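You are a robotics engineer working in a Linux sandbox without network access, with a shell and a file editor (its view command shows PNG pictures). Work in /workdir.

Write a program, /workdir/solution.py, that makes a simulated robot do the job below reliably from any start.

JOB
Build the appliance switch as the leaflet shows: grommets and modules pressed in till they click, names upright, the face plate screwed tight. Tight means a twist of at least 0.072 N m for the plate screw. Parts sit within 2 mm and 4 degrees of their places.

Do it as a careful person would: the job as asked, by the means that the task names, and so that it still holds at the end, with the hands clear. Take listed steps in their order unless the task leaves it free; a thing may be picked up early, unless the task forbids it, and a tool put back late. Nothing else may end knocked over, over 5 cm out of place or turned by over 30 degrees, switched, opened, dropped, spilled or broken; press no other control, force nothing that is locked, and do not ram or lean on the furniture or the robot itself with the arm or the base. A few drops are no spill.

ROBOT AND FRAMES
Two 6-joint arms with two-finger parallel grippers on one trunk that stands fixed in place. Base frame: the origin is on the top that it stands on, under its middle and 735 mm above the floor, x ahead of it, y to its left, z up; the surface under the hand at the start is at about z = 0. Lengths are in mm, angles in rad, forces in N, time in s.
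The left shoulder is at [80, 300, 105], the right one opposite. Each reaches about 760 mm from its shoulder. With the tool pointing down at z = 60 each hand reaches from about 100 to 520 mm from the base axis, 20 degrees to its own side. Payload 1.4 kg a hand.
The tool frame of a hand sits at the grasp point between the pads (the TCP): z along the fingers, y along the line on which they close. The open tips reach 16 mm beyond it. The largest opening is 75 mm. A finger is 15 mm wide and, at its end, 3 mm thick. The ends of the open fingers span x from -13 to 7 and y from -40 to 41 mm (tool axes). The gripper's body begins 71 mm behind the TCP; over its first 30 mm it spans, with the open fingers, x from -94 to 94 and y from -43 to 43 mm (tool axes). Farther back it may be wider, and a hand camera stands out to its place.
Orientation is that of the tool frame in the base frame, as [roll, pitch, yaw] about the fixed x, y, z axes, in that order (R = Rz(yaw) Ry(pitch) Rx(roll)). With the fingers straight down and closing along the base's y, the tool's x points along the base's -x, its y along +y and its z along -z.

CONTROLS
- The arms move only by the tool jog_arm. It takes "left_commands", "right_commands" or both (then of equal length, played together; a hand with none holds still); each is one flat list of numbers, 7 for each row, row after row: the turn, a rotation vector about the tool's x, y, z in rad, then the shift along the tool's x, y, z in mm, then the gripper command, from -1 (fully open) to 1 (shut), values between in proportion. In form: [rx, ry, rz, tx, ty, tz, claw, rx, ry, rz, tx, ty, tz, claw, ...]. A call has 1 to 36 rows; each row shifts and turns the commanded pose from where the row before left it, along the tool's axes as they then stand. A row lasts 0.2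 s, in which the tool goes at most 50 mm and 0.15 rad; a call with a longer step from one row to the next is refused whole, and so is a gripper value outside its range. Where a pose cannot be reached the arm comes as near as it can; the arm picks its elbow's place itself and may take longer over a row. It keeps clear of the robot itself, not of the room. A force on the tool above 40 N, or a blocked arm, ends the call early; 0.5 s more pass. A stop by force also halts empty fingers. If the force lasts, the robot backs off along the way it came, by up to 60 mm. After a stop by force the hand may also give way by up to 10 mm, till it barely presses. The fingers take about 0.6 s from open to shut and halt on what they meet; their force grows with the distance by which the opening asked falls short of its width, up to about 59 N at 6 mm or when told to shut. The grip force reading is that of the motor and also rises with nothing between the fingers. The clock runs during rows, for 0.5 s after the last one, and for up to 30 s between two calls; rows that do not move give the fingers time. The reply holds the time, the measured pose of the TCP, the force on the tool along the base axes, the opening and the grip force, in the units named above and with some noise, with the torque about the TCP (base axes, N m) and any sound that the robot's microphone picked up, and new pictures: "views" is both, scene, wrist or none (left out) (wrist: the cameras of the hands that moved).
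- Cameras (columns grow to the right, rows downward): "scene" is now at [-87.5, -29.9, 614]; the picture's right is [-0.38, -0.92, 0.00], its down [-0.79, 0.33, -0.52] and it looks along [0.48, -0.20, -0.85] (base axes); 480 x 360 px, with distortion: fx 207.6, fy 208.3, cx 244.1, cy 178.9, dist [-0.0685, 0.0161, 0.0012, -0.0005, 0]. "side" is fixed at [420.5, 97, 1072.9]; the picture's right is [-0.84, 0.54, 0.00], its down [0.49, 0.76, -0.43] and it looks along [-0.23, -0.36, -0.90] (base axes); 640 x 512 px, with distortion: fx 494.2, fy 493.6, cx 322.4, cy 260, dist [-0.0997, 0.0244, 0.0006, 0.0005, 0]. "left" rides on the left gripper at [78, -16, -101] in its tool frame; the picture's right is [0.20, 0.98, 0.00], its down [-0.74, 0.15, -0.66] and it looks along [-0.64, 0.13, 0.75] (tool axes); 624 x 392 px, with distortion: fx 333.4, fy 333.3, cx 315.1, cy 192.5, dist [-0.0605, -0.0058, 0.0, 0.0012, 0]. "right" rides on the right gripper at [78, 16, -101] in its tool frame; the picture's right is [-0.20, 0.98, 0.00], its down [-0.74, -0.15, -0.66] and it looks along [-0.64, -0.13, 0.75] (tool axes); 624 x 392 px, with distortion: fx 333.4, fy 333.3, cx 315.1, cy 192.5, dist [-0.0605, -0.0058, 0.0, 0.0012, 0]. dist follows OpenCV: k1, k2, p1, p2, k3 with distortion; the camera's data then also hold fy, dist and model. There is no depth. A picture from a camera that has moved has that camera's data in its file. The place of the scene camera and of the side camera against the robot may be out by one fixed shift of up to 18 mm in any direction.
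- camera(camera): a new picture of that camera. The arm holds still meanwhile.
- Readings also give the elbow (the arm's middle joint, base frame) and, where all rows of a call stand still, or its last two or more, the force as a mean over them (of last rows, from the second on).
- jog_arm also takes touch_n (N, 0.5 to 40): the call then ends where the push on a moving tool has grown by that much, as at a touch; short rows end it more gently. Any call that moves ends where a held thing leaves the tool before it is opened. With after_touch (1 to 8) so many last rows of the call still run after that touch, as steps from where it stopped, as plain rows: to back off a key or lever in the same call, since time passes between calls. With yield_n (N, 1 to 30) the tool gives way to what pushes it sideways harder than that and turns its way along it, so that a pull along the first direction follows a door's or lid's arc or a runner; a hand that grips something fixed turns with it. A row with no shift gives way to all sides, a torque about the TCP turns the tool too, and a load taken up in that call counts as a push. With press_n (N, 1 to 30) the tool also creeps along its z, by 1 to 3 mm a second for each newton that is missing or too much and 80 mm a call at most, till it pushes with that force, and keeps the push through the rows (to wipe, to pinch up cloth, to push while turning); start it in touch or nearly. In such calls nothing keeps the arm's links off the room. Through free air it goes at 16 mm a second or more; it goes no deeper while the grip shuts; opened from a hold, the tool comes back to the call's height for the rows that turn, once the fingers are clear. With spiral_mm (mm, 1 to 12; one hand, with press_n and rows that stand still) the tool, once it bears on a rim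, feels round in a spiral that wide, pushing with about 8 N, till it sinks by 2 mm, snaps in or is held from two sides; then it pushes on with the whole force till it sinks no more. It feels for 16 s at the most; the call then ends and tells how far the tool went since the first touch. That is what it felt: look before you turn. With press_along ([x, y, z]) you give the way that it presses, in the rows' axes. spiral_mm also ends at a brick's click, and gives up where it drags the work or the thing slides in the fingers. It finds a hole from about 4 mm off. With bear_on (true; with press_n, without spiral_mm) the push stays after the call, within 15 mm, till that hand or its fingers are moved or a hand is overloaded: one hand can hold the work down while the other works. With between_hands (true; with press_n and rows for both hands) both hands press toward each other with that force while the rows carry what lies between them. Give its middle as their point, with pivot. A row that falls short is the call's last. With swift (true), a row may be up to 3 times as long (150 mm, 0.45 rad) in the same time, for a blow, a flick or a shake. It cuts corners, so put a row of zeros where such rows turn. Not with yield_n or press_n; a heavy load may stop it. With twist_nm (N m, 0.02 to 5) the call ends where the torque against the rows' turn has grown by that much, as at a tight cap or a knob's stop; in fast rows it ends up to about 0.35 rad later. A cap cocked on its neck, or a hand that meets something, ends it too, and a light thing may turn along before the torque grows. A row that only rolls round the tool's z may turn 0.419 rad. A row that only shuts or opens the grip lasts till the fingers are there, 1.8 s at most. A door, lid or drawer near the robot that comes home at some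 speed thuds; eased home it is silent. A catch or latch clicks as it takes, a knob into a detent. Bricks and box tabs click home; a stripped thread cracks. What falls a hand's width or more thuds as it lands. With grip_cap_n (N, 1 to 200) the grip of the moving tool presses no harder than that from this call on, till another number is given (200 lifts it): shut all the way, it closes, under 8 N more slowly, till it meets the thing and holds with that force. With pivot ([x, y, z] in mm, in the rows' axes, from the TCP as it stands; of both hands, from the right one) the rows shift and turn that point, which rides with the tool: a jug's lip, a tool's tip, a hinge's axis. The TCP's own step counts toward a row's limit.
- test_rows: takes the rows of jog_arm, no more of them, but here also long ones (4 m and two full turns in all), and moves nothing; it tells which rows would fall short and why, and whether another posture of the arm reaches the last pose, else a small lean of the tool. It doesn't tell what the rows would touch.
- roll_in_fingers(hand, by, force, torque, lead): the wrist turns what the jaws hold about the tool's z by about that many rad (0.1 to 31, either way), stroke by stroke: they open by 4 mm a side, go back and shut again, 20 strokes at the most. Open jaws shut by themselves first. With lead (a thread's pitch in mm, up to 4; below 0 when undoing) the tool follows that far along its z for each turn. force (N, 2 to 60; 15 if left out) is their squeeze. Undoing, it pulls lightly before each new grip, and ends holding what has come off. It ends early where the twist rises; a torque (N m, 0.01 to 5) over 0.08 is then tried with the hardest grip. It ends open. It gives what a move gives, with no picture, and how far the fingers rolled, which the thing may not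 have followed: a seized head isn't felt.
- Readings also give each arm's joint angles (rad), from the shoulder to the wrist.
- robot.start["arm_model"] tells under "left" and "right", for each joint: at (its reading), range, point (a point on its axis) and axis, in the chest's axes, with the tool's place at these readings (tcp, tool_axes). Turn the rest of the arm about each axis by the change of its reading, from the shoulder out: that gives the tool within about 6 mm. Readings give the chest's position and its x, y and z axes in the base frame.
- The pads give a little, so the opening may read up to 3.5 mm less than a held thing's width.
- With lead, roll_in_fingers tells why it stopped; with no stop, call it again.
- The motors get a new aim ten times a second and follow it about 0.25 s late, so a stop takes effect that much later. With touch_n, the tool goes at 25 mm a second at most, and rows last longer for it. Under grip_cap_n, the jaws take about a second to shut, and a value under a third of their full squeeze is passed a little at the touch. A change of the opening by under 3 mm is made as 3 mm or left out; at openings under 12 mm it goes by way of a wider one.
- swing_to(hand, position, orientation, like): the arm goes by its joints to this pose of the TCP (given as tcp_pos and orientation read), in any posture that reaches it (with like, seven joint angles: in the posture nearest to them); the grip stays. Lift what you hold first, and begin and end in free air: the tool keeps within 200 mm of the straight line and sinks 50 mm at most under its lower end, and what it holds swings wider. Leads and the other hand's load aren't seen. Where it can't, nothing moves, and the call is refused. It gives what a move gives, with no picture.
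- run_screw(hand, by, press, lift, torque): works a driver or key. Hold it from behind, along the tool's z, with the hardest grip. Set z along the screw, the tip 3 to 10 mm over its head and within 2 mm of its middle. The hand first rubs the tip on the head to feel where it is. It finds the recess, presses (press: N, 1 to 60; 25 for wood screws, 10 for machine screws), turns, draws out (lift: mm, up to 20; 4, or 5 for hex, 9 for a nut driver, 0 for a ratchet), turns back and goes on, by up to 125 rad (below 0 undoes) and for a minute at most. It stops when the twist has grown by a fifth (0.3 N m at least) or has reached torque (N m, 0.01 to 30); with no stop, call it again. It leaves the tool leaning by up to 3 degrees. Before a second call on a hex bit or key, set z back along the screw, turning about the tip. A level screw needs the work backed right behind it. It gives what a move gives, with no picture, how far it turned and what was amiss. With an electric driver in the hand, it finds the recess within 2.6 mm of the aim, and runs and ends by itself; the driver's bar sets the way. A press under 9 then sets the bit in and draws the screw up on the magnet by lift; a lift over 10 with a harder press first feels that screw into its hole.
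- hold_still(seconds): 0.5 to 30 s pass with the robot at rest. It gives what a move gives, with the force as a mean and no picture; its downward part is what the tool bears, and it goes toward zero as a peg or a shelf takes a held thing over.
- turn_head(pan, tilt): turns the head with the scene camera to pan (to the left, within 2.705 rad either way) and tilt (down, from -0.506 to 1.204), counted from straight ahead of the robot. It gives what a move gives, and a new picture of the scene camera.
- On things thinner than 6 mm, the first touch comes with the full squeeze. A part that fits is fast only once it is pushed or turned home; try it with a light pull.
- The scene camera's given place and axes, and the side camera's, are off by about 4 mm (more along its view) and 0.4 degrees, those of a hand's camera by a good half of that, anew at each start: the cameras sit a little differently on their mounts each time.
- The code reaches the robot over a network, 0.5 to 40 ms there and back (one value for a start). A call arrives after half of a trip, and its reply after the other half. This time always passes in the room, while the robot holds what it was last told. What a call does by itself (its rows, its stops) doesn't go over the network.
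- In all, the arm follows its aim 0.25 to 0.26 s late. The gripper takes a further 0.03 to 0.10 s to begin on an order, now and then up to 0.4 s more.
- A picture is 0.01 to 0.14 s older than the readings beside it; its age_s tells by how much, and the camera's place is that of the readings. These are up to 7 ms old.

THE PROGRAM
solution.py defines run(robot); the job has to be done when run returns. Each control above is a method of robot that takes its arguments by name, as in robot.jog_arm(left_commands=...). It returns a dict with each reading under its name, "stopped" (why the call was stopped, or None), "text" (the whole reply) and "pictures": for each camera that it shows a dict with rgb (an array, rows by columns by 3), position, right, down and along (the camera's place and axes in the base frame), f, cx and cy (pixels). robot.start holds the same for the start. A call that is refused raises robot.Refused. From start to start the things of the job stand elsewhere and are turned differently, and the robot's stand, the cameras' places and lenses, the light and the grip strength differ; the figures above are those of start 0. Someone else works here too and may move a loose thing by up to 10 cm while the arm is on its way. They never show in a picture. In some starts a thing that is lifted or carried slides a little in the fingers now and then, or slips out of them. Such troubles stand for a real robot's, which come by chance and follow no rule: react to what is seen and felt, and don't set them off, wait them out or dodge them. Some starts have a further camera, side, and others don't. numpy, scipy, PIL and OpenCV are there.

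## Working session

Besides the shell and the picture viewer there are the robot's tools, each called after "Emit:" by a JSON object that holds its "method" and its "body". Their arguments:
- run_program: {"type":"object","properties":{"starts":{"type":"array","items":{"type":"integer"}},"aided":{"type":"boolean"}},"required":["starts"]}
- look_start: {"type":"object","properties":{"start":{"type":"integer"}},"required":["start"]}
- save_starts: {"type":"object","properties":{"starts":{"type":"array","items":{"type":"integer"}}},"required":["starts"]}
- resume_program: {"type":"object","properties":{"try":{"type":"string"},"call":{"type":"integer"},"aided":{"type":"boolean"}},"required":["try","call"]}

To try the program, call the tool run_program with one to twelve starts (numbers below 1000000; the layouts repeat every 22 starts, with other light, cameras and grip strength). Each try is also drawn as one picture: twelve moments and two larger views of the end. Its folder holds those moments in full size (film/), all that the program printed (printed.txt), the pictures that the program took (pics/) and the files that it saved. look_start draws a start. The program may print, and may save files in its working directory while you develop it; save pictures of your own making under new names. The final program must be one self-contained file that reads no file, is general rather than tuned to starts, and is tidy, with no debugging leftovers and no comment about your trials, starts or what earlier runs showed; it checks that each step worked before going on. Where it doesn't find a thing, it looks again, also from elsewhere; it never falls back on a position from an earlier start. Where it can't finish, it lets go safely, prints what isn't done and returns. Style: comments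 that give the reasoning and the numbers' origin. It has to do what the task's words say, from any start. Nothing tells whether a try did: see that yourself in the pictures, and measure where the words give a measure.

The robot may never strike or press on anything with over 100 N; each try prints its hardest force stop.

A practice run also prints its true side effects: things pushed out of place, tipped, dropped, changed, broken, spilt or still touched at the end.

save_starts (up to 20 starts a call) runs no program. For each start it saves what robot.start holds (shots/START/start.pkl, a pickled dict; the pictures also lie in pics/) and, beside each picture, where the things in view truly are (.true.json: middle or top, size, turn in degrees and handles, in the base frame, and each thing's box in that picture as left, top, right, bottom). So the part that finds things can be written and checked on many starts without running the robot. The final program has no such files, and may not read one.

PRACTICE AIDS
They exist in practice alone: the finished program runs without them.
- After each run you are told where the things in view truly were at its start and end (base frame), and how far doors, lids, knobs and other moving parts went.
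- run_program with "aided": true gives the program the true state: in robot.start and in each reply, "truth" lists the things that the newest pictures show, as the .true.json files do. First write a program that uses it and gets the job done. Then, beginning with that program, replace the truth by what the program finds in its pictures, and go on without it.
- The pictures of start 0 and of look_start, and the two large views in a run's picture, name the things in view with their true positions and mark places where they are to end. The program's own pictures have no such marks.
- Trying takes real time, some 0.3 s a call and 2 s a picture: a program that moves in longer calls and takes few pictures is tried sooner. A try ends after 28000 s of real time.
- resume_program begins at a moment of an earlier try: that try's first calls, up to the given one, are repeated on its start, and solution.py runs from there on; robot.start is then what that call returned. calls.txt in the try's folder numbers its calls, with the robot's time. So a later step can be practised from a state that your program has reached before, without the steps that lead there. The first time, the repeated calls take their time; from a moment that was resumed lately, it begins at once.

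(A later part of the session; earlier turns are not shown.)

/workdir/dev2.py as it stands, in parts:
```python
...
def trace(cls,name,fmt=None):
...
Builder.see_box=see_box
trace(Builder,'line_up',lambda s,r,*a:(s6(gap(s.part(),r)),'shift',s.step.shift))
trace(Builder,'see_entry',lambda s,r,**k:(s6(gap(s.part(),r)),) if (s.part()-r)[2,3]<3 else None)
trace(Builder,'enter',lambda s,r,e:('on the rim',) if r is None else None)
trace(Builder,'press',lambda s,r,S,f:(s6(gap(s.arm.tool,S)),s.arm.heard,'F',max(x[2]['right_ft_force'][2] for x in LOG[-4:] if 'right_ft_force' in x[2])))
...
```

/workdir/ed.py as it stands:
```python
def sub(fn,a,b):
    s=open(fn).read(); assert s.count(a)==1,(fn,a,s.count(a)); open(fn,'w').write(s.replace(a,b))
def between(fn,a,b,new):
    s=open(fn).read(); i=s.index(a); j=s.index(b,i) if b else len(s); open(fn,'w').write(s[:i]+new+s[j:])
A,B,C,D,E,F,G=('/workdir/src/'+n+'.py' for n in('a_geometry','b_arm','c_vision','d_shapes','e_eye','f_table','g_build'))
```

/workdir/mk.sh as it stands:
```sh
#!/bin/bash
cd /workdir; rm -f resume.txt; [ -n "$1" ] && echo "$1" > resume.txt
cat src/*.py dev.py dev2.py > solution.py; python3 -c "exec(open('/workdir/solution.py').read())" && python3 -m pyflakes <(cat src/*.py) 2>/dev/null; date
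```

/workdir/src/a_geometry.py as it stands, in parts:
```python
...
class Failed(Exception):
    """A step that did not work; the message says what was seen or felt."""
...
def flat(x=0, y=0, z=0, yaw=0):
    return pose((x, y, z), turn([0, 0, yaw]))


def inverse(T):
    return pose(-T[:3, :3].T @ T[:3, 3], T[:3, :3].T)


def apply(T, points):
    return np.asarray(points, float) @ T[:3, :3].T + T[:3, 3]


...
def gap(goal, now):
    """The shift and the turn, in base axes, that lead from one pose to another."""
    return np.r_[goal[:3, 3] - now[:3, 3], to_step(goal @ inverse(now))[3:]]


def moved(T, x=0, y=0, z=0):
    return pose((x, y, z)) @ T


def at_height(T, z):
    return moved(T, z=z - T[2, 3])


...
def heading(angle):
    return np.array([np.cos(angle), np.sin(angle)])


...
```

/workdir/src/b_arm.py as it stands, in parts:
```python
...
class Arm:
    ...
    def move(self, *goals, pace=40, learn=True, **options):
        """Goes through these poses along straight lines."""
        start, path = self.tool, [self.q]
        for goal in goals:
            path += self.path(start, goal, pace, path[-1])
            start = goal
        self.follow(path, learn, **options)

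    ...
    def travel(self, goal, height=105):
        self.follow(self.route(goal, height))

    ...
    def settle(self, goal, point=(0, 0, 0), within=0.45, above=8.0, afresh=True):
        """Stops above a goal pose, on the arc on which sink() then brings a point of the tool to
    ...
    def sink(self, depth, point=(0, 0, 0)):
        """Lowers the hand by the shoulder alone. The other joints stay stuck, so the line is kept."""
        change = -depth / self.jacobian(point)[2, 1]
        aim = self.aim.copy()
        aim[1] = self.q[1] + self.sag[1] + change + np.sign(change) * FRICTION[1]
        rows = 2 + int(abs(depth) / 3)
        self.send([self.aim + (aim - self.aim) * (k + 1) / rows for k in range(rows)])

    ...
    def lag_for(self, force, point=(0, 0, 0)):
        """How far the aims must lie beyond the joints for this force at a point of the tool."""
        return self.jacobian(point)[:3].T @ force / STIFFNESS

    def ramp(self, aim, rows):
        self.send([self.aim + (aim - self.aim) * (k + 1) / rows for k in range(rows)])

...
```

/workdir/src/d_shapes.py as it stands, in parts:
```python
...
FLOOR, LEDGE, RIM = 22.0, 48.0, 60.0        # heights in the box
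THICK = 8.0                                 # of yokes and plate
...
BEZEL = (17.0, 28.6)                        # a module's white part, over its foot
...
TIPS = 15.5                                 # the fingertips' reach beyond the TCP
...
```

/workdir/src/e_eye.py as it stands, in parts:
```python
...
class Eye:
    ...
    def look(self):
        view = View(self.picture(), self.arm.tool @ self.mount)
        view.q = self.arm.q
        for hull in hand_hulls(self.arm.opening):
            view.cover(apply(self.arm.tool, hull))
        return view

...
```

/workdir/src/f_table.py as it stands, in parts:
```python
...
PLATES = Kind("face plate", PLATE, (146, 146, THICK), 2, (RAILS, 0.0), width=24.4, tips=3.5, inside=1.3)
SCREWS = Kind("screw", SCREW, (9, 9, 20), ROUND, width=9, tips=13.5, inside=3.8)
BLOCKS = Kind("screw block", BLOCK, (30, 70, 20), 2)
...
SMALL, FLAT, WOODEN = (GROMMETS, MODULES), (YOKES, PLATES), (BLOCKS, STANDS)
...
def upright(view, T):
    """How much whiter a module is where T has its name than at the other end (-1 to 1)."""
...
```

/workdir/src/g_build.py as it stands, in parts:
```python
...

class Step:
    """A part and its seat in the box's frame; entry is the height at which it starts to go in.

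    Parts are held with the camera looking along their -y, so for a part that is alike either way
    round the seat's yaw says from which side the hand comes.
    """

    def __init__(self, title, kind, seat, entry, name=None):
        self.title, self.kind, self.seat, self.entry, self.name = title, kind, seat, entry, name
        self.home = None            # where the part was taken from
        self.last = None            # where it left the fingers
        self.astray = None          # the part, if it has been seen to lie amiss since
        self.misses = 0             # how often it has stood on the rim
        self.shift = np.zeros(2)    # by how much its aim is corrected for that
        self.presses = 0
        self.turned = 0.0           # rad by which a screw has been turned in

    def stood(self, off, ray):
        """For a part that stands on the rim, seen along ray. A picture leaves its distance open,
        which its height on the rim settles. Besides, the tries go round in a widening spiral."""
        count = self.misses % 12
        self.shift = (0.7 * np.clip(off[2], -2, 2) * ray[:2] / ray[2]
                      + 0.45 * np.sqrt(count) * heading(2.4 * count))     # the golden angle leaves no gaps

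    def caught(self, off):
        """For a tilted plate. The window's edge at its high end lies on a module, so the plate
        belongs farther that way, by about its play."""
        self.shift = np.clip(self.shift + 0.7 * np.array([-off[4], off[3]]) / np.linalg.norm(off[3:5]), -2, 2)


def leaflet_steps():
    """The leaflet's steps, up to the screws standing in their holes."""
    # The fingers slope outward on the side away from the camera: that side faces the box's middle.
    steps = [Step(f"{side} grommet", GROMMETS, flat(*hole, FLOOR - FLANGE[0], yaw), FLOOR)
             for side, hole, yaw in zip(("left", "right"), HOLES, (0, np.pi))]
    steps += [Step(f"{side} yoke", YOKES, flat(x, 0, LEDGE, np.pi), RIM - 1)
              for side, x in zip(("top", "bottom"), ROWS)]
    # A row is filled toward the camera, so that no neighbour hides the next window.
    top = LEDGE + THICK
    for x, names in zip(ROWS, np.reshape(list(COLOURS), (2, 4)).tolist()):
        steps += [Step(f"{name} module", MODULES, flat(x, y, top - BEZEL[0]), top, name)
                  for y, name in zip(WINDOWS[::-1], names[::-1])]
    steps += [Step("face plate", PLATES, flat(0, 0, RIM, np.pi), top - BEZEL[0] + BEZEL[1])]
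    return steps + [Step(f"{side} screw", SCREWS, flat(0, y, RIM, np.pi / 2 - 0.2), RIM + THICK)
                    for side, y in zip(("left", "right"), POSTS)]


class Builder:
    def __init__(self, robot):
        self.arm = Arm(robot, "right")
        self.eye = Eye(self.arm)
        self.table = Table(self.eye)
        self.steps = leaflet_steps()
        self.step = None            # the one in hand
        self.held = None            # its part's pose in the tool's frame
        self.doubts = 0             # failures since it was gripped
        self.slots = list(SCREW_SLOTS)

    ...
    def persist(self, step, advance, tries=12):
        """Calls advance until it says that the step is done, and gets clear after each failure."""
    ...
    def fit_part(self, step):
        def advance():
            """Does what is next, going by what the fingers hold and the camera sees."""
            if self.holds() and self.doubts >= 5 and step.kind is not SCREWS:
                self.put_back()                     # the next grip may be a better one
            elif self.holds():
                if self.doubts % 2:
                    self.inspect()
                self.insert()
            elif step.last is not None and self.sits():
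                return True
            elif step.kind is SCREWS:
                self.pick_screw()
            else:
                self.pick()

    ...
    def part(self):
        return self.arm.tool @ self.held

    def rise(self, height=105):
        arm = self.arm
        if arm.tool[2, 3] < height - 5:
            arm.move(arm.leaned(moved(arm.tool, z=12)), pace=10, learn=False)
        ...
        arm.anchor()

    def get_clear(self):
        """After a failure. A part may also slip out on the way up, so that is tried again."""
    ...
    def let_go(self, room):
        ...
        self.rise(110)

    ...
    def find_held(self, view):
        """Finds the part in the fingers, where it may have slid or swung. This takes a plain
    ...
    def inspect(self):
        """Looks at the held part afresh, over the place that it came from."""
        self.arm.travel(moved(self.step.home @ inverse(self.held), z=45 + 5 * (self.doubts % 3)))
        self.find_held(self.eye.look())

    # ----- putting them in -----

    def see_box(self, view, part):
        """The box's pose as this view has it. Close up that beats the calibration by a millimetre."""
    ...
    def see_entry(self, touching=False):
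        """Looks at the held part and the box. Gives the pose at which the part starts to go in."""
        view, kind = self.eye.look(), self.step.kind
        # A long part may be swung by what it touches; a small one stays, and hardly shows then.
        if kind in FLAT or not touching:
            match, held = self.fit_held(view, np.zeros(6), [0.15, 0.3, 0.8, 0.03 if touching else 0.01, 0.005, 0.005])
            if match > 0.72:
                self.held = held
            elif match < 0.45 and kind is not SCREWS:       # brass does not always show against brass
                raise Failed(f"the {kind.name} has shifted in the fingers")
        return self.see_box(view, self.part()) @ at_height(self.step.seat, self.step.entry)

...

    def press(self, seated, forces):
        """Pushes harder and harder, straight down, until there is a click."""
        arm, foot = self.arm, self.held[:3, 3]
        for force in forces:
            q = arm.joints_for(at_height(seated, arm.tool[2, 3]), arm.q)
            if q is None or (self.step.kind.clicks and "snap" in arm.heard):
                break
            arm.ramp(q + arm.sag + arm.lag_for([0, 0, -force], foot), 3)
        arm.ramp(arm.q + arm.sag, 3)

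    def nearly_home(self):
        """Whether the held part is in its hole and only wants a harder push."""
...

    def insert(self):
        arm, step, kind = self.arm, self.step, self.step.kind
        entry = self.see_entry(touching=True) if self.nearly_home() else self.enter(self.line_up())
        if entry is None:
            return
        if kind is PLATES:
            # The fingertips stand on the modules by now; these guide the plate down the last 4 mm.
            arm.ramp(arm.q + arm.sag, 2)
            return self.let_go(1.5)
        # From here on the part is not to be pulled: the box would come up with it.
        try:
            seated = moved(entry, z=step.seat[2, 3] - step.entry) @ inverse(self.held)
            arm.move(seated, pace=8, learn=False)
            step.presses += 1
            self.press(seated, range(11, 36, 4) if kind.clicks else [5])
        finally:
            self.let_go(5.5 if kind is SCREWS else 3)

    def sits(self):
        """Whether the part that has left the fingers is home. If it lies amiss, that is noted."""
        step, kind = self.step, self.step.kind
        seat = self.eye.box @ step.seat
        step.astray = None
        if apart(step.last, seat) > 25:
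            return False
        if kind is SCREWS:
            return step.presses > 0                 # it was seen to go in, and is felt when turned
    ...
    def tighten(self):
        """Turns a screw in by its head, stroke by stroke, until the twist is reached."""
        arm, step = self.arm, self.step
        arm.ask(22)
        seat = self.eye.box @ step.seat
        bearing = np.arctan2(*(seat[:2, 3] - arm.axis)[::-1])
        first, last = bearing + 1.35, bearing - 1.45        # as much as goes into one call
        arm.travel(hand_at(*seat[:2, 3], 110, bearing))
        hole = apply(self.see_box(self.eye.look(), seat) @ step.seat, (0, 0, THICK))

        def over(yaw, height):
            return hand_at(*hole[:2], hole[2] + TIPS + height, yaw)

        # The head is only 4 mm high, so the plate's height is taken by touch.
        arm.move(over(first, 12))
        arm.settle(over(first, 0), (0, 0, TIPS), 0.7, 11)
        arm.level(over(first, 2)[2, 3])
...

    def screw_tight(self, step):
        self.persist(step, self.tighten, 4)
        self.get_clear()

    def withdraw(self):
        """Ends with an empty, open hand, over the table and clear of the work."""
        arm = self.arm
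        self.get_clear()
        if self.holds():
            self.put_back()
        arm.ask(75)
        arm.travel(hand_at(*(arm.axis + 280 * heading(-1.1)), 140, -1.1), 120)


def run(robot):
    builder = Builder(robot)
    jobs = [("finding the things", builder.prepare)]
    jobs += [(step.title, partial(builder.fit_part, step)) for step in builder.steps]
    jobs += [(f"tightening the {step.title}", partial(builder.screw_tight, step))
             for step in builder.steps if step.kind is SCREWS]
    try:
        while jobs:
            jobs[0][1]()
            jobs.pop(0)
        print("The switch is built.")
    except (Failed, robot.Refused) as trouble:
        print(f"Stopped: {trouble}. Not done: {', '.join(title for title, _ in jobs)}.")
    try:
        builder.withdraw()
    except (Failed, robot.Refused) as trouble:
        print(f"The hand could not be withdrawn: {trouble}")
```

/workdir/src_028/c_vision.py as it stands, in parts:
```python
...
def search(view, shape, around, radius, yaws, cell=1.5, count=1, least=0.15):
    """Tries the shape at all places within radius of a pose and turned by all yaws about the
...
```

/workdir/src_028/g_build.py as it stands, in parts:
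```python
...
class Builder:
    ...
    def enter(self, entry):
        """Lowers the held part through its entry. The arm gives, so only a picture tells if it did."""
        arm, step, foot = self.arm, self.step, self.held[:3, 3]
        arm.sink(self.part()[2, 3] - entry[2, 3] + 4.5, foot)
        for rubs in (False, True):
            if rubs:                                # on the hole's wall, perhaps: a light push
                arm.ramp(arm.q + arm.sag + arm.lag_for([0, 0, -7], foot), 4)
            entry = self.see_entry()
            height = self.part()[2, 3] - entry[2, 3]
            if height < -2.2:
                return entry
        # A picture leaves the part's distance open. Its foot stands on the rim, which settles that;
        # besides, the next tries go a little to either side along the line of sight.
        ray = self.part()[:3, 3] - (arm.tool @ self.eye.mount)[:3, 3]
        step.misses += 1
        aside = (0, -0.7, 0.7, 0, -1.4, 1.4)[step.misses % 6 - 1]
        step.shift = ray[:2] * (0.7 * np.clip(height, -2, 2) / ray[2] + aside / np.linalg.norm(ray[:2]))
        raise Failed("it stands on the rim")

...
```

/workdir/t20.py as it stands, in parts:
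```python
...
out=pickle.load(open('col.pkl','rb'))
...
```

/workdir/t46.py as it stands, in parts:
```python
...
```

```bash
cd /workdir && for s in 48 50 49; do echo "--- $s"; awk '/== face plate/{p=1} /== left screw/{p=0} p' runs/030_start$s/notes.txt | grep -v "confirm\| held [01]\|see_box\|insert done\|pick done" | cut -c1-130 | head -42; done; python3 t46.py runs/030_start53 939 951 -355 | cut -c1-125
```

```text
--- 48
[486 v125 711s] == face plate call 486
[486 v125 711s]   plan_grasp [346. -92.  20.] yaw 98 z [ 0. -0. -1.] aside 0 open 38 room 23.5
[489 v126 722s]   plan_grasp [346. -91.  21.] yaw 98 z [ 0. -0. -1.] aside 0 open 38 room 24.0
[500 v129 731s]   shut_on 23.30 54.60 held [ 0.1  0.  19.9] off 0.21
[503 v130 733s]   find_held 0.98 n1 [ 0.1 -0.1 -0.  -7.6 -0.8 -4.3] 23.30
[504 v130 735s]   !! send stopped in row 8 (right hand): the held thing left the tool; the commanded pose is now the measured one
[505 v130 736s]   sits False 0.98/0.5 [-0.1 -0.  -0.   7.4  1.9 -4.3]
[507 v131 738s]   plan_grasp [ 333. -101.   20.] yaw 99 z [ 0. -0. -1.] aside 0 open 38 room 23.2
[509 v132 742s]   plan_grasp [ 334. -102.   20.] yaw 99 z [ 0. -0. -1.] aside 0 open 38 room 23.9
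[522 v135 752s]   shut_on 23.30 54.70 held [-0.8  0.  18.4] off 0.81
[525 v136 754s]   find_held 0.98 n1 [ 0.1  0.  -0.1 -7.4 -0.3  1. ] 23.30
[534 v139 773s]   line_up [  0.6  -0.1   7.9  -1.4 -35.   -0.7] shift [0. 0.]
[536 v140 776s]   see_entry [-0.7 -1.  -2.4 -4.8  3.6 -4.6]
[542 v141 783s]   sits True 0.92/0.5 [-0.4 -0.6  0.1 -6.9 -2.6 -1.1]
--- 50
[504 v129 798s] == face plate call 504
[504 v129 798s]   plan_grasp [372. -75.  20.] yaw 87 z [ 0. -0. -1.] aside 0 open 38 room 23.1
[507 v130 808s]   plan_grasp [373. -74.  20.] yaw 87 z [ 0. -0. -1.] aside 0 open 38 room 23.8
[513 v132 813s]   shut_on 23.80 50.00 held [-0.2 -0.  17.9] off -0.14
[516 v133 815s]   find_held 0.94 n1 [  0.1   0.1   0.1 -13.    1.1   1.6] 23.80
[528 v135 847s]   !! send stopped in row 5 (right hand): the held thing left the tool; the commanded pose is now the measured one
[536 v138 864s]   sits False 0.85/0.7 [  2.6   0.2  -2.9  -8.9  10.9 -15.4]
[536 v138 864s]   plan_grasp [ 356. -292.   70.] yaw 90 z [ 0. -0. -1.] aside 0 open 38 room 73.3
[538 v139 868s]   plan_grasp [ 356. -293.   70.] yaw 89 z [ 0. -0. -1.] aside 0 open 38 room 73.4
[544 v141 873s]   shut_on 23.80 50.30 held [ 0.8 -0.  18.2] off 1.24
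[547 v142 875s]   find_held 0.95 n1 [ 0.1  0.  -0.1 -4.7 -3.8 -4.2] 23.80
[558 v145 898s]   line_up [  0.6   0.2   8.1  -4.1 -18.    2.5] shift [0. 0.]
[560 v146 899s]   see_entry [-0.4 -0.5  0.5 -8.   6.   0. ]
[562 v147 902s]   see_entry [ -0.5  -0.2  -0.  -16.6   5.5   0.9]
[565 v147 907s]   enter on the rim
[570 v149 915s]   line_up [  1.    0.3   8.    0.9 -34.3  -1.3] shift [0.   0.02]
[572 v150 917s]   see_entry [-0.3 -0.6 -2.4 -1.1  1.6 -4.1]
[578 v151 922s]   sits True 0.99/0.5 [-0.3 -0.3 -0.1  1.7 -1.9 -2.3]
--- 49
[439 v121 624s] == face plate call 439
[439 v121 624s]   plan_grasp [368. -92.  19.] yaw 81 z [ 0. -0. -1.] aside 0 open 38 room 22.6
[442 v122 633s]   plan_grasp [368. -91.  19.] yaw 81 z [ 0. -0. -1.] aside 0 open 38 room 22.7
[448 v124 638s]   shut_on 23.80 50.80 held [-0.8 -0.  18. ] off 0.16
[451 v125 640s]   find_held 0.93 n1 [ 0.   0.2  0.1 -8.3  1.   1. ] 23.80
[470 v129 684s]   line_up [  1.3  -0.    9.   -5.  -33.1  -0.7] shift [0. 0.]
[472 v130 686s]   see_entry [ 0.1 -0.6  1.7 -4.8 -5.4 -2.5]
[474 v131 687s]   see_entry [ 0.1 -0.6  1.6 -3.6 -5.3 -3.1]
[477 v131 690s]   enter on the rim
[481 v133 697s]   line_up [  1.1   0.2   8.4   3.8 -33.1  -2.1] shift [-0.15 -0.73]
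[483 v134 700s]   see_entry [ 0.2 -0.9  1.5 -1.2 -8.7 -1. ]
[485 v135 702s]   see_entry [ 0.2 -0.8  1.4 -0.9 -8.8 -1.2]
[488 v135 705s]   enter on the rim
[493 v137 714s]   line_up [  1.    0.    8.   -4.2 -34.8  -6.7] shift [-0.47 -0.34]
[495 v138 716s]   see_entry [ -0.2  -0.7   1.7  -6.4 -12.9  -7.6]
[497 v139 717s]   see_entry [-0.6  0.2 -0.1 -2.8 -8.7 -9.1]
[500 v139 720s]   enter on the rim
[507 v142 734s]   line_up [  0.8   0.3   7.9   5.4 -26.8   1.1] shift [ 0.06 -0.6 ]
[509 v143 736s]   see_entry [ 0.1 -0.7  1.7 -4.3  1.1  0.4]
[511 v144 737s]   see_entry [ 0.1 -0.7  1.7 -3.2  1.1 -0.5]
[511 v144 737s]   !! enter it keeps standing on the rim
[516 v145 744s]   find_held 0.90 n1 [-0.1 -0.1  0.   2.5 -3.1  0.2] 23.80
[524 v148 761s]   line_up [  0.7  -0.1   8.    8.3 -30.5  -3.6] shift [ 0.33 -0.15]
[526 v149 763s]   see_entry [ 0.5 -0.4  1.4 -0.9 -6.6 -3.2]
[528 v150 766s]   see_entry [ 0.5 -0.3  1.2 -1.8 -5.4 -3.4]
[531 v150 770s]   enter on the rim
[533 v151 774s]   find_held 0.92 n1 [-0.1 -0.   0.1  2.5 -3.5  0.7] 23.80
[540 v154 788s]   line_up [  0.9   0.4   7.8   3.3 -35.4  -1.6] shift [-1.   -0.71]
[542 v155 790s]   see_entry [ -0.5  -1.    1.8  -6.9 -11.4  -1. ]
[544 v156 792s]   see_entry [ -0.5  -1.    1.8  -6.6 -11.5  -0.7]
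[547 v156 795s]   enter on the rim
[549 v157 798s]   find_held 0.91 n1 [-0.1 -0.   0.   2.  -2.5  0.1] 23.80
[557 v161 813s]   line_up [  1.1   0.4   7.8  10.3 -28.6   2.6] shift [ 0.67 -1.35]
[559 v162 815s]   see_entry [ 0.4 -1.2  1.2 -7.   2.3  5. ]
[561 v163 816s]   see_entry [ 0.2 -1.3  1.3 -6.7  0.8  4.8]
[564 v163 821s]   enter on the rim
[566 v164 824s]   find_held 0.92 n1 [-0.2  0.3  0.1 -0.3 -5.3  2.1] 23.80
[574 v167 843s]   line_up [  0.8  -0.1   8.1   0.2 -40.4  -0.5] shift [-0.4   0.45]
[576 v168 845s]   see_entry [ -0.   -0.2   1.1  -5.1 -13.1   2.9]
[578 v169 848s]   see_entry [ -0.1  -0.3   1.1  -5.1 -10.1   3. ]
[578 v169 848s]   !! enter it keeps standing on the rim
[587 v171 864s]   line_up [  1.    0.5   7.3   0.9 -29.3   3.4] shift [-0.66 -1.57]
939 jog_a twist_nm [ 351.9 -355.    83.2] 7.8 [ 5.  -1.   1.9] | [ 354. -354.   64.] 9.0 [54.0, 74.0] [ 353. -294.   64.]
940 jog_a [ 352.  -355.    83.2] 21.6 [ 2.  -0.4  0.1] | [ 354. -354.   64.] 9.0 [54.0, 74.0] [ 353. -294.   64.]
941 swing [ 352.  -354.7   83.1] 21.6 [ 0.6  0.  -0.4] | [ 354. -354.   64.] 9.0 [54.0, 74.0] [ 353. -294.   64.]
942 jog_a [ 354.  -355.6   86.8] 21.6 [ 1.2 -1.1 -1.6] | [ 354. -354.   64.] 9.0 [54.0, 74.0] [ 353. -294.   64.]
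943 jog_a [ 354.7 -354.9   88.4] 21.6 [-3.5  1.5  0.1] | [ 354. -354.   64.] 9.0 [54.0, 74.0] [ 353. -294.   64.]
944 jog_a [ 354.4 -356.1   88.4] 21.6 [-3.2  1.2 -1.7] | [ 354. -354.   64.] 9.0 [54.0, 74.0] [ 353. -294.   64.]
945 jog_a [ 354.8 -355.8   86.8] 21.6 [-4.6  1.  -1.2] | [ 354. -354.   64.] 9.0 [54.0, 74.0] [ 353. -294.   64.]
946 jog_a [ 355.6 -355.6   87.8] 21.6 [-2.8  0.  -1.5] | [ 354. -354.   64.] 9.0 [54.0, 74.0] [ 353. -294.   64.]
947 jog_a [ 355.9 -355.4   86.1] 21.6 [-5.   0.7 -0.8] | [ 354. -354.   64.] 9.0 [54.0, 74.0] [ 353. -294.   64.]
948 jog_a [ 355.9 -355.3   86.8] 21.6 [ 2.4  0.  -0.9] | [ 354. -354.   64.] 9.0 [54.0, 74.0] [ 353. -294.   64.]
949 jog_a [ 355.4 -355.4   86.8] 7.8 [2.8 0.4 0.8] | [ 354. -354.   64.] 9.0 [54.0, 74.0] [ 353. -294.   64.]
950 jog_a twist_nm [ 354.5 -359.4   84.4] 7.3 [ 4.1 -1.6  3. ] | [ 356. -358.   64.] -153.0 [54.0, 74.0] [ 355. -299.   64.]
951 jog_a [ 352.3 -357.6   82.9] 22.4 [ 3.3 -0.8  2. ] | [ 356. -358.   64.] -154.0 [54.0, 74.0] [ 355. -299.   64.]
```

```bash
cd /workdir && cat > t51.py <<'EOF'
import glob,sys,re,numpy as np
for f in sorted(sum((glob.glob(a+'/notes.txt') for a in sys.argv[2:]),[])):
    title='';first=None;out=[];sb=None
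    for l in open(f):
        m=re.search(r'== (.*) call',l)
        if m: title=m.group(1)
        if not title.endswith(sys.argv[1]): continue
        v=re.search(r'\] +(line_up|see_entry) \[([^\]]*)\]',l)
        if v:
            a=np.array(v.group(2).split(),float)
            if v.group(1)=='line_up': first=None
            elif first is None: first=a; out.append('(%.1f %.1f %.1f y%.0f)'%(*a[:3],a[5]))
        if 'the rim' in l: out[-1]+='R'
        m=re.search(r'sits True \S+ \[([^\]]*)\]',l)
        if m: out.append('sits '+' '.join(m.group(1).split()[:3]))
    print(f[5:-10],*out)
EOF
python3 t51.py plate 'runs/030_*' 'runs/029*'
```

```text
029_start40 (0.3 -0.5 0.8 y-6)R (0.9 0.1 0.6 y4)R (0.5 -0.8 0.1 y2)R (0.1 -0.1 0.3 y-3)R (-0.7 -0.9 -1.9 y-1)R (-0.2 -1.0 -3.5 y-5) sits -0.6 0.2 0.6
030_start48 (-0.7 -1.0 -2.4 y-5) sits -0.4 -0.6 0.1
030_start49 (0.1 -0.6 1.7 y-2)R (0.2 -0.9 1.5 y-1)R (-0.2 -0.7 1.7 y-8)R (0.1 -0.7 1.7 y0)R (0.5 -0.4 1.4 y-3)R (-0.5 -1.0 1.8 y-1)R (0.4 -1.2 1.2 y5)R (-0.0 -0.2 1.1 y3)R (-0.3 -1.6 -1.4 y2) sits -0.3 -0.5 0.1
030_start50 (-0.4 -0.5 0.5 y0)R (-0.3 -0.6 -2.4 y-4) sits -0.3 -0.3 -0.1
030_start51 (-0.5 -0.0 -2.2 y-2) sits -0.4 -0.2 0.6
030_start52 (-0.0 0.2 -2.5 y3) sits 0. -0.1 0.
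030_start53 (-0.2 -0.1 -2.1 y3) sits -0.2 -0.1 -0.2
030_start54 (-0.5 -0.1 -0.7 y-2) sits -0.7 0.5 -0.3
030_start55 (-0.1 -0.4 -1.7 y2) sits 0.1 0.1 0.
030_start58 (0.1 0.1 0.7 y-2)R (0.4 -0.5 1.0 y-1)R (-0.7 -0.3 -2.2 y1) sits -0.7 -0.2 -0.
030_start59 (-0.1 -0.4 -2.9 y4) sits 0.1 -0.5 0.1
030_start63 (-0.3 0.1 -3.1 y-2) sits -0.1 0. 0.
030_start64 (0.1 -0.5 1.7 y-2)R (0.1 -0.3 1.8 y-1)R (-0.4 -0.9 -3.1 y4) sits -0.4 -0.7 1.
```

```bash
cd /workdir && cat > t52.py <<'EOF'
import pickle,glob,sys,re,numpy as np
def tr(r):
    t=r.get('truth') or []
    return t['things'] if isinstance(t,dict) else t
for d in sorted(sum((glob.glob(a) for a in sys.argv[1:]),[])):
    L=pickle.load(open(d+'/log.pkl','rb'))['log']; title=''; out=[]
    for l in open(d+'/notes.txt'):
        m=re.search(r'== (.*) call',l)
        if m: title=m.group(1); out.append('|') if title.endswith('grommet') else 0
        if not title.endswith('grommet'): continue
        v=re.search(r'\] +(see_entry) \[([^\]]*)\]',l)
        if v:
            a=np.array(v.group(2).split(),float); c=int(l[1:].split()[0])
            s=[x for x in tr(L[c-1][2]) if 'grommet' in x['name'] and abs(x['centre'][1]-(-267 if 'left' in title else -323))<12]
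            out.append(f"{a[2]:.1f}/{s[0]['centre'][2]-30:.0f},t{s[0]['tilt']}" if s else f'{a[2]}/?')
        if 'the rim' in l: out.append('RIM')
    print(d[5:],*out)
EOF
python3 t52.py 'runs/030_*'
```

```text
030_start48 | -2.8/-4,t1 | -1.6/-1,t1 -1.9/-1,t1 RIM -2.7/-2,t1
030_start49 | -3.2/-3,t1 | -4.3/-4,t1
030_start50 | -2.7/-2,t0 | -1.5/-2,t0 -5.7/-6,t1
030_start51 | -3.6/-3,t1 | -1.8/-1,t1 -2.6/-1,t1
030_start52 | -1.9/-1,t1 -2.1/-1,t1 RIM -2.7/-2,t1 | -1.5/0,t2 -2.3/-1,t2
030_start53 | -1.8/-2,t1 -5.9/-6,t1 | -1.3/-1,t0 -5.5/-6,t0
030_start54 | -2.3/-1,t0 | -2.8/-2,t0
030_start55 | -1.1/-1,t0 -1.4/-2,t1 RIM -1.3/-1,t0 -5.8/-6,t1 | -1.7/-1,t1 -6.4/-5,t1
030_start58 | -1.3/-1,t0 -5.8/-6,t1 | -3.5/-4,t1
030_start59 | -3.3/-3,t1 | -3.7/-4,t1
030_start63 | -3.2/-3,t1 | -2.9/-2,t0
030_start64 | -3.5/-4,t1 | -1.0/-1,t2 -4.4/-5,t1
```

```bash
cd /workdir && python3 - <<'EOF'
from ed import *
sub(F,"width=9, tips=13.5, inside=3.8)","width=9, tips=13.5, inside=1.5)")
between(G,"class Step:","    def caught(self",'''class Step:
    """A part and its seat in the box's frame; entry is the height at which it starts to go in.

    Parts are held with the camera looking along their -y, so for a part that is alike either way
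    round the seat's yaw says from which side the hand comes.
    """

    def __init__(self, title, kind, seat, entry, name=None):
        self.title, self.kind, self.seat, self.entry, self.name = title, kind, seat, entry, name
        # How deep below the entry it may catch: a screw has to find the plate's hole and the post's.
        self.rims = (0, THICK) if kind is SCREWS else (0,)
        self.home = None            # where the part was taken from
        self.last = None            # where it left the fingers
        self.astray = None          # the part, if it has been seen to lie amiss since
        self.misses = 0             # how often it has stood on a rim
        self.shift = np.zeros(2)    # by how much its aim is changed for that
        self.error = np.zeros(3)    # by how much pictures misplace it in this grip
        self.presses = 0
        self.turned = 0.0           # rad by which a screw has been turned in

    def stood(self, high, ray):
        """For a part that stands on a rim and shows so high over it. A picture leaves a part's
        distance open, so what is amiss in height is amiss along the line of sight. Besides, the
        next tries go round in a widening spiral."""
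        count = self.misses % 12
        self.shift = 0.45 * np.sqrt(count) * heading(2.4 * count)           # the golden angle leaves no gaps
        if self.kind is PLATES:
            self.error = np.clip(self.error[2] + high, 0, 1.8) * ray
        else:                       # a chamfer may have let it in a little, so this is less sure
            self.shift += 0.7 * np.clip(high, -2, 2) * ray[:2]

''')
sub(G,'''    steps += [Step("face plate", PLATES, flat(0, 0, RIM, np.pi), top - BEZEL[0] + BEZEL[1])]
    return steps + [Step(f"{side} screw", SCREWS, flat(0, y, RIM, np.pi / 2 - 0.2), RIM + THICK)''','''    # A seated plate measures a third of a millimetre off the box's middle.
    steps += [Step("face plate", PLATES, flat(-0.35, -0.25, RIM, np.pi), top - BEZEL[0] + BEZEL[1])]
    return steps + [Step(f"{side} screw", SCREWS, flat(0, y, RIM - 3, np.pi / 2 - 0.2), RIM + THICK)''')
sub(G,'''        self.doubts = 0
        if self.step.home''','''        self.doubts, self.step.error = 0, np.zeros(3)
        if self.step.home''')
between(G,"        return self.see_box(view, self.part()) @ at_height","    def press(self",'''        return moved(self.see_box(view, self.part()) @ at_height(self.step.seat, self.step.entry), *self.step.error)

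    def ray(self):
        """The line of sight to the held part, scaled to a height of 1."""
        ray = self.part()[:3, 3] - (self.arm.tool @ self.eye.mount)[:3, 3]
        return ray / ray[2]

    def carry_over(self, T):
        """Brings the held part over a pose in the box's frame, to 14 mm above its entry."""
        over = at_height(self.eye.box @ T, self.step.entry + 14) @ inverse(self.held)
        self.arm.travel(over, 85 + max(self.step.kind.tips, 8) + TIPS)

    def feel_plate(self):
        """So little shows of a held screw that its distance is out by up to 3 mm. Setting its foot
        on the plate, beside the hole, settles that."""
        step = self.step
        self.carry_over(moved(step.seat, y=-0.15 * step.seat[1, 3]))
        step.error = np.zeros(3)
        entry = self.see_entry()
        self.arm.sink(self.part()[2, 3] - entry[2, 3] + 5, self.held[:3, 3])
        step.error = gap(self.part(), self.see_entry(touching=True))[2] * self.ray()
        self.rise()

    def line_up(self):
        """Settles the held part over its entry, looking again until that changes nothing."""
        arm, step = self.arm, self.step
        self.carry_over(step.seat)
        depth = np.mean(step.rims)                  # it sinks on an arc, which has to pass all rims
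        for round_ in range(4):
            entry, before = self.see_entry(), arm.aim
            arm.settle(moved(entry, *step.shift, -depth) @ inverse(self.held), self.held[:3, 3],
                       0.35 if step.kind is SCREWS else 0.45, 8 + depth, round_ == 0)
            if arm.aim is before:
                break
        return entry

    def enter(self, entry, depth):
        """Lowers the held part past a rim. The arm gives, so only a picture tells if it did.
        Gives the entry as last seen, or None if the part stands on the rim."""
        arm, step, foot = self.arm, self.step, self.held[:3, 3]
        arm.sink(self.part()[2, 3] - entry[2, 3] + depth + step.kind.inside + 2.5, foot)
        for rubs in (False, True):
            if rubs:                                # on the hole's wall, perhaps: a light push
                arm.ramp(arm.q + arm.sag + arm.lag_for([0, 0, -7], foot), 4)
            entry = self.see_entry(touching=True)
            off = gap(self.part(), entry)
            tilted = step.kind in FLAT and np.linalg.norm(off[3:5]) > 0.035
            if off[2] + depth < -step.kind.inside and not tilted:
                return entry
        if tilted and step.kind is PLATES:
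            step.caught(off)
        else:
            step.stood(off[2] + depth, self.ray())
        step.misses += 1
        if step.misses % 4 == 0:
            raise Failed("it keeps standing on the rim")
        self.rise()

''')
between(G,"    def insert(self):","    def sits(self",'''    def insert(self):
        arm, step, kind = self.arm, self.step, self.step.kind
        if kind is SCREWS and not step.error.any():
            self.feel_plate()
        if self.nearly_home():
            entry = self.see_entry(touching=True)
        else:
            entry = self.line_up()
            for depth in step.rims:
                entry = self.enter(entry, depth)
                if entry is None:
                    return
        step.presses += 1
        if kind in (PLATES, SCREWS):
            # The modules guide the plate down the last 4 mm, and the post holds a screw upright.
            arm.ramp(arm.q + arm.sag, 2)
            return self.let_go(1.5 if kind is PLATES else 5.5)
        # From here on the part is not to be pulled: the box would come up with it.
        try:
            seated = moved(entry, z=step.seat[2, 3] - step.entry) @ inverse(self.held)
            arm.move(seated, pace=8, learn=False)
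            self.press(seated, range(11, 36, 4) if kind.clicks else [5])
        finally:
            self.let_go(3)

''')
sub(G,'''        self.arm.travel(moved(self.step.home @ inverse(self.held), z=45 + 5 * (self.doubts % 3)))
        self.find_held(self.eye.look())
''','''        self.arm.travel(moved(self.step.home @ inverse(self.held), z=45 + 5 * (self.doubts % 3)))
        self.find_held(self.eye.look())
        self.step.error = np.zeros(3)
''')
sub(G,'''        step.error = np.zeros(3)
        entry = self.see_entry()
''','''        entry = self.see_entry()
''')
sub(G,'''                if self.doubts % 2:
                    self.inspect()
''','''                if self.doubts % 2 and self.doubts != self.inspected:
                    self.inspect()
''') if 0 else None
sub(G,"hole = apply(self.see_box(self.eye.look(), seat) @ step.seat, (0, 0, THICK))","hole = (self.see_box(self.eye.look(), seat) @ at_height(step.seat, step.entry))[:3, 3]")
between(G,"    def screw_tight(self","    def withdraw",'''    def screw_tight(self):
        """A screw that fails does not keep the other from being tightened."""
        loose = []
        for step in self.steps[-2:]:
            try:
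                self.persist(step, self.tighten, 4)
            except Failed:
                loose.append(step.title)
            self.get_clear()
        if loose:
            raise Failed(f"the twist was not reached at the {' and the '.join(loose)}")

''')
sub(G,'''    jobs += [(f"tightening the {step.title}", partial(builder.screw_tight, step))
             for step in builder.steps if step.kind is SCREWS]
''','''    jobs += [("tightening", builder.screw_tight)]
''')
EOF
grep -n "doubts" src/g_build.py
```

```text
77:        self.doubts = 0             # failures since it was gripped
98:                self.doubts += 1
104:            if self.holds() and self.doubts >= 5 and step.kind is not SCREWS:
107:                if self.doubts % 2:
233:        self.doubts, self.step.error = 0, np.zeros(3)
334:        self.arm.travel(moved(self.step.home @ inverse(self.held), z=45 + 5 * (self.doubts % 3)))
```

```bash
cd /workdir && python3 - <<'EOF'
from ed import *
sub(G,'''        self.find_held(self.eye.look())
        self.step.error = np.zeros(3)
''','''        self.find_held(self.eye.look())
        self.doubts += 1
''')
sub(G,"        self.doubts = 0             # failures since it was gripped","        self.doubts = 0             # failures and inspections since it was gripped")
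sub(G,'''                if self.doubts % 2:
''','''                if self.doubts % 2:                 # after a failure, unless that was of an inspection
''')
sub(G,"        if kind is SCREWS and not step.error.any():","        if kind is SCREWS and step.misses % 4 == 0:")
sub(G,'''        self.carry_over(moved(step.seat, y=-0.15 * step.seat[1, 3]))
''','''        self.carry_over(moved(step.seat, y=-0.15 * step.seat[1, 3]))
        step.error = np.zeros(3)
''')
sub('dev2.py',"lambda s,r,e:('on the rim',)","lambda s,r,e,d:('on the rim',d)")
sub('dev2.py',"trace(Builder,'line_up'","trace(Builder,'feel_plate',lambda s,r:(s.step.error,))\ntrace(Builder,'line_up'")
EOF
grep -h "== left screw" runs/030_start{48,59,53,54,64}/notes.txt; ./mk.sh "030_start59|left screw|right screw"
```

```text
[542 v141 783s] == left screw call 542
[509 v131 777s] == left screw call 509
[517 v135 791s] == left screw call 517
[533 v134 860s] == left screw call 533
[580 v145 938s] == left screw call 580
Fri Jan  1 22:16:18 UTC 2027
```

```bash
cd /workdir; cat mk.sh; cat resume.txt; wc -l src/*.py; ls runs | tail -20
```

```text
#!/bin/bash
cd /workdir; rm -f resume.txt; [ -n "$1" ] && echo "$1" > resume.txt
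cat src/*.py dev.py dev2.py > solution.py; python3 -c "exec(open('/workdir/solution.py').read())" && python3 -m pyflakes <(cat src/*.py) 2>/dev/null; date
030_start59|left screw|right screw
   88 src/a_geometry.py
  307 src/b_arm.py
  206 src/c_vision.py
  158 src/d_shapes.py
  168 src/e_eye.py
  269 src/f_table.py
  604 src/g_build.py
 1800 total
028_start39
028_start40
028_start41
028_start42
028_start43
028_start46
028_start47
029_start40
030_start48
030_start49
030_start50
030_start51
030_start52
030_start53
030_start54
030_start55
030_start58
030_start59
030_start63
030_start64
```

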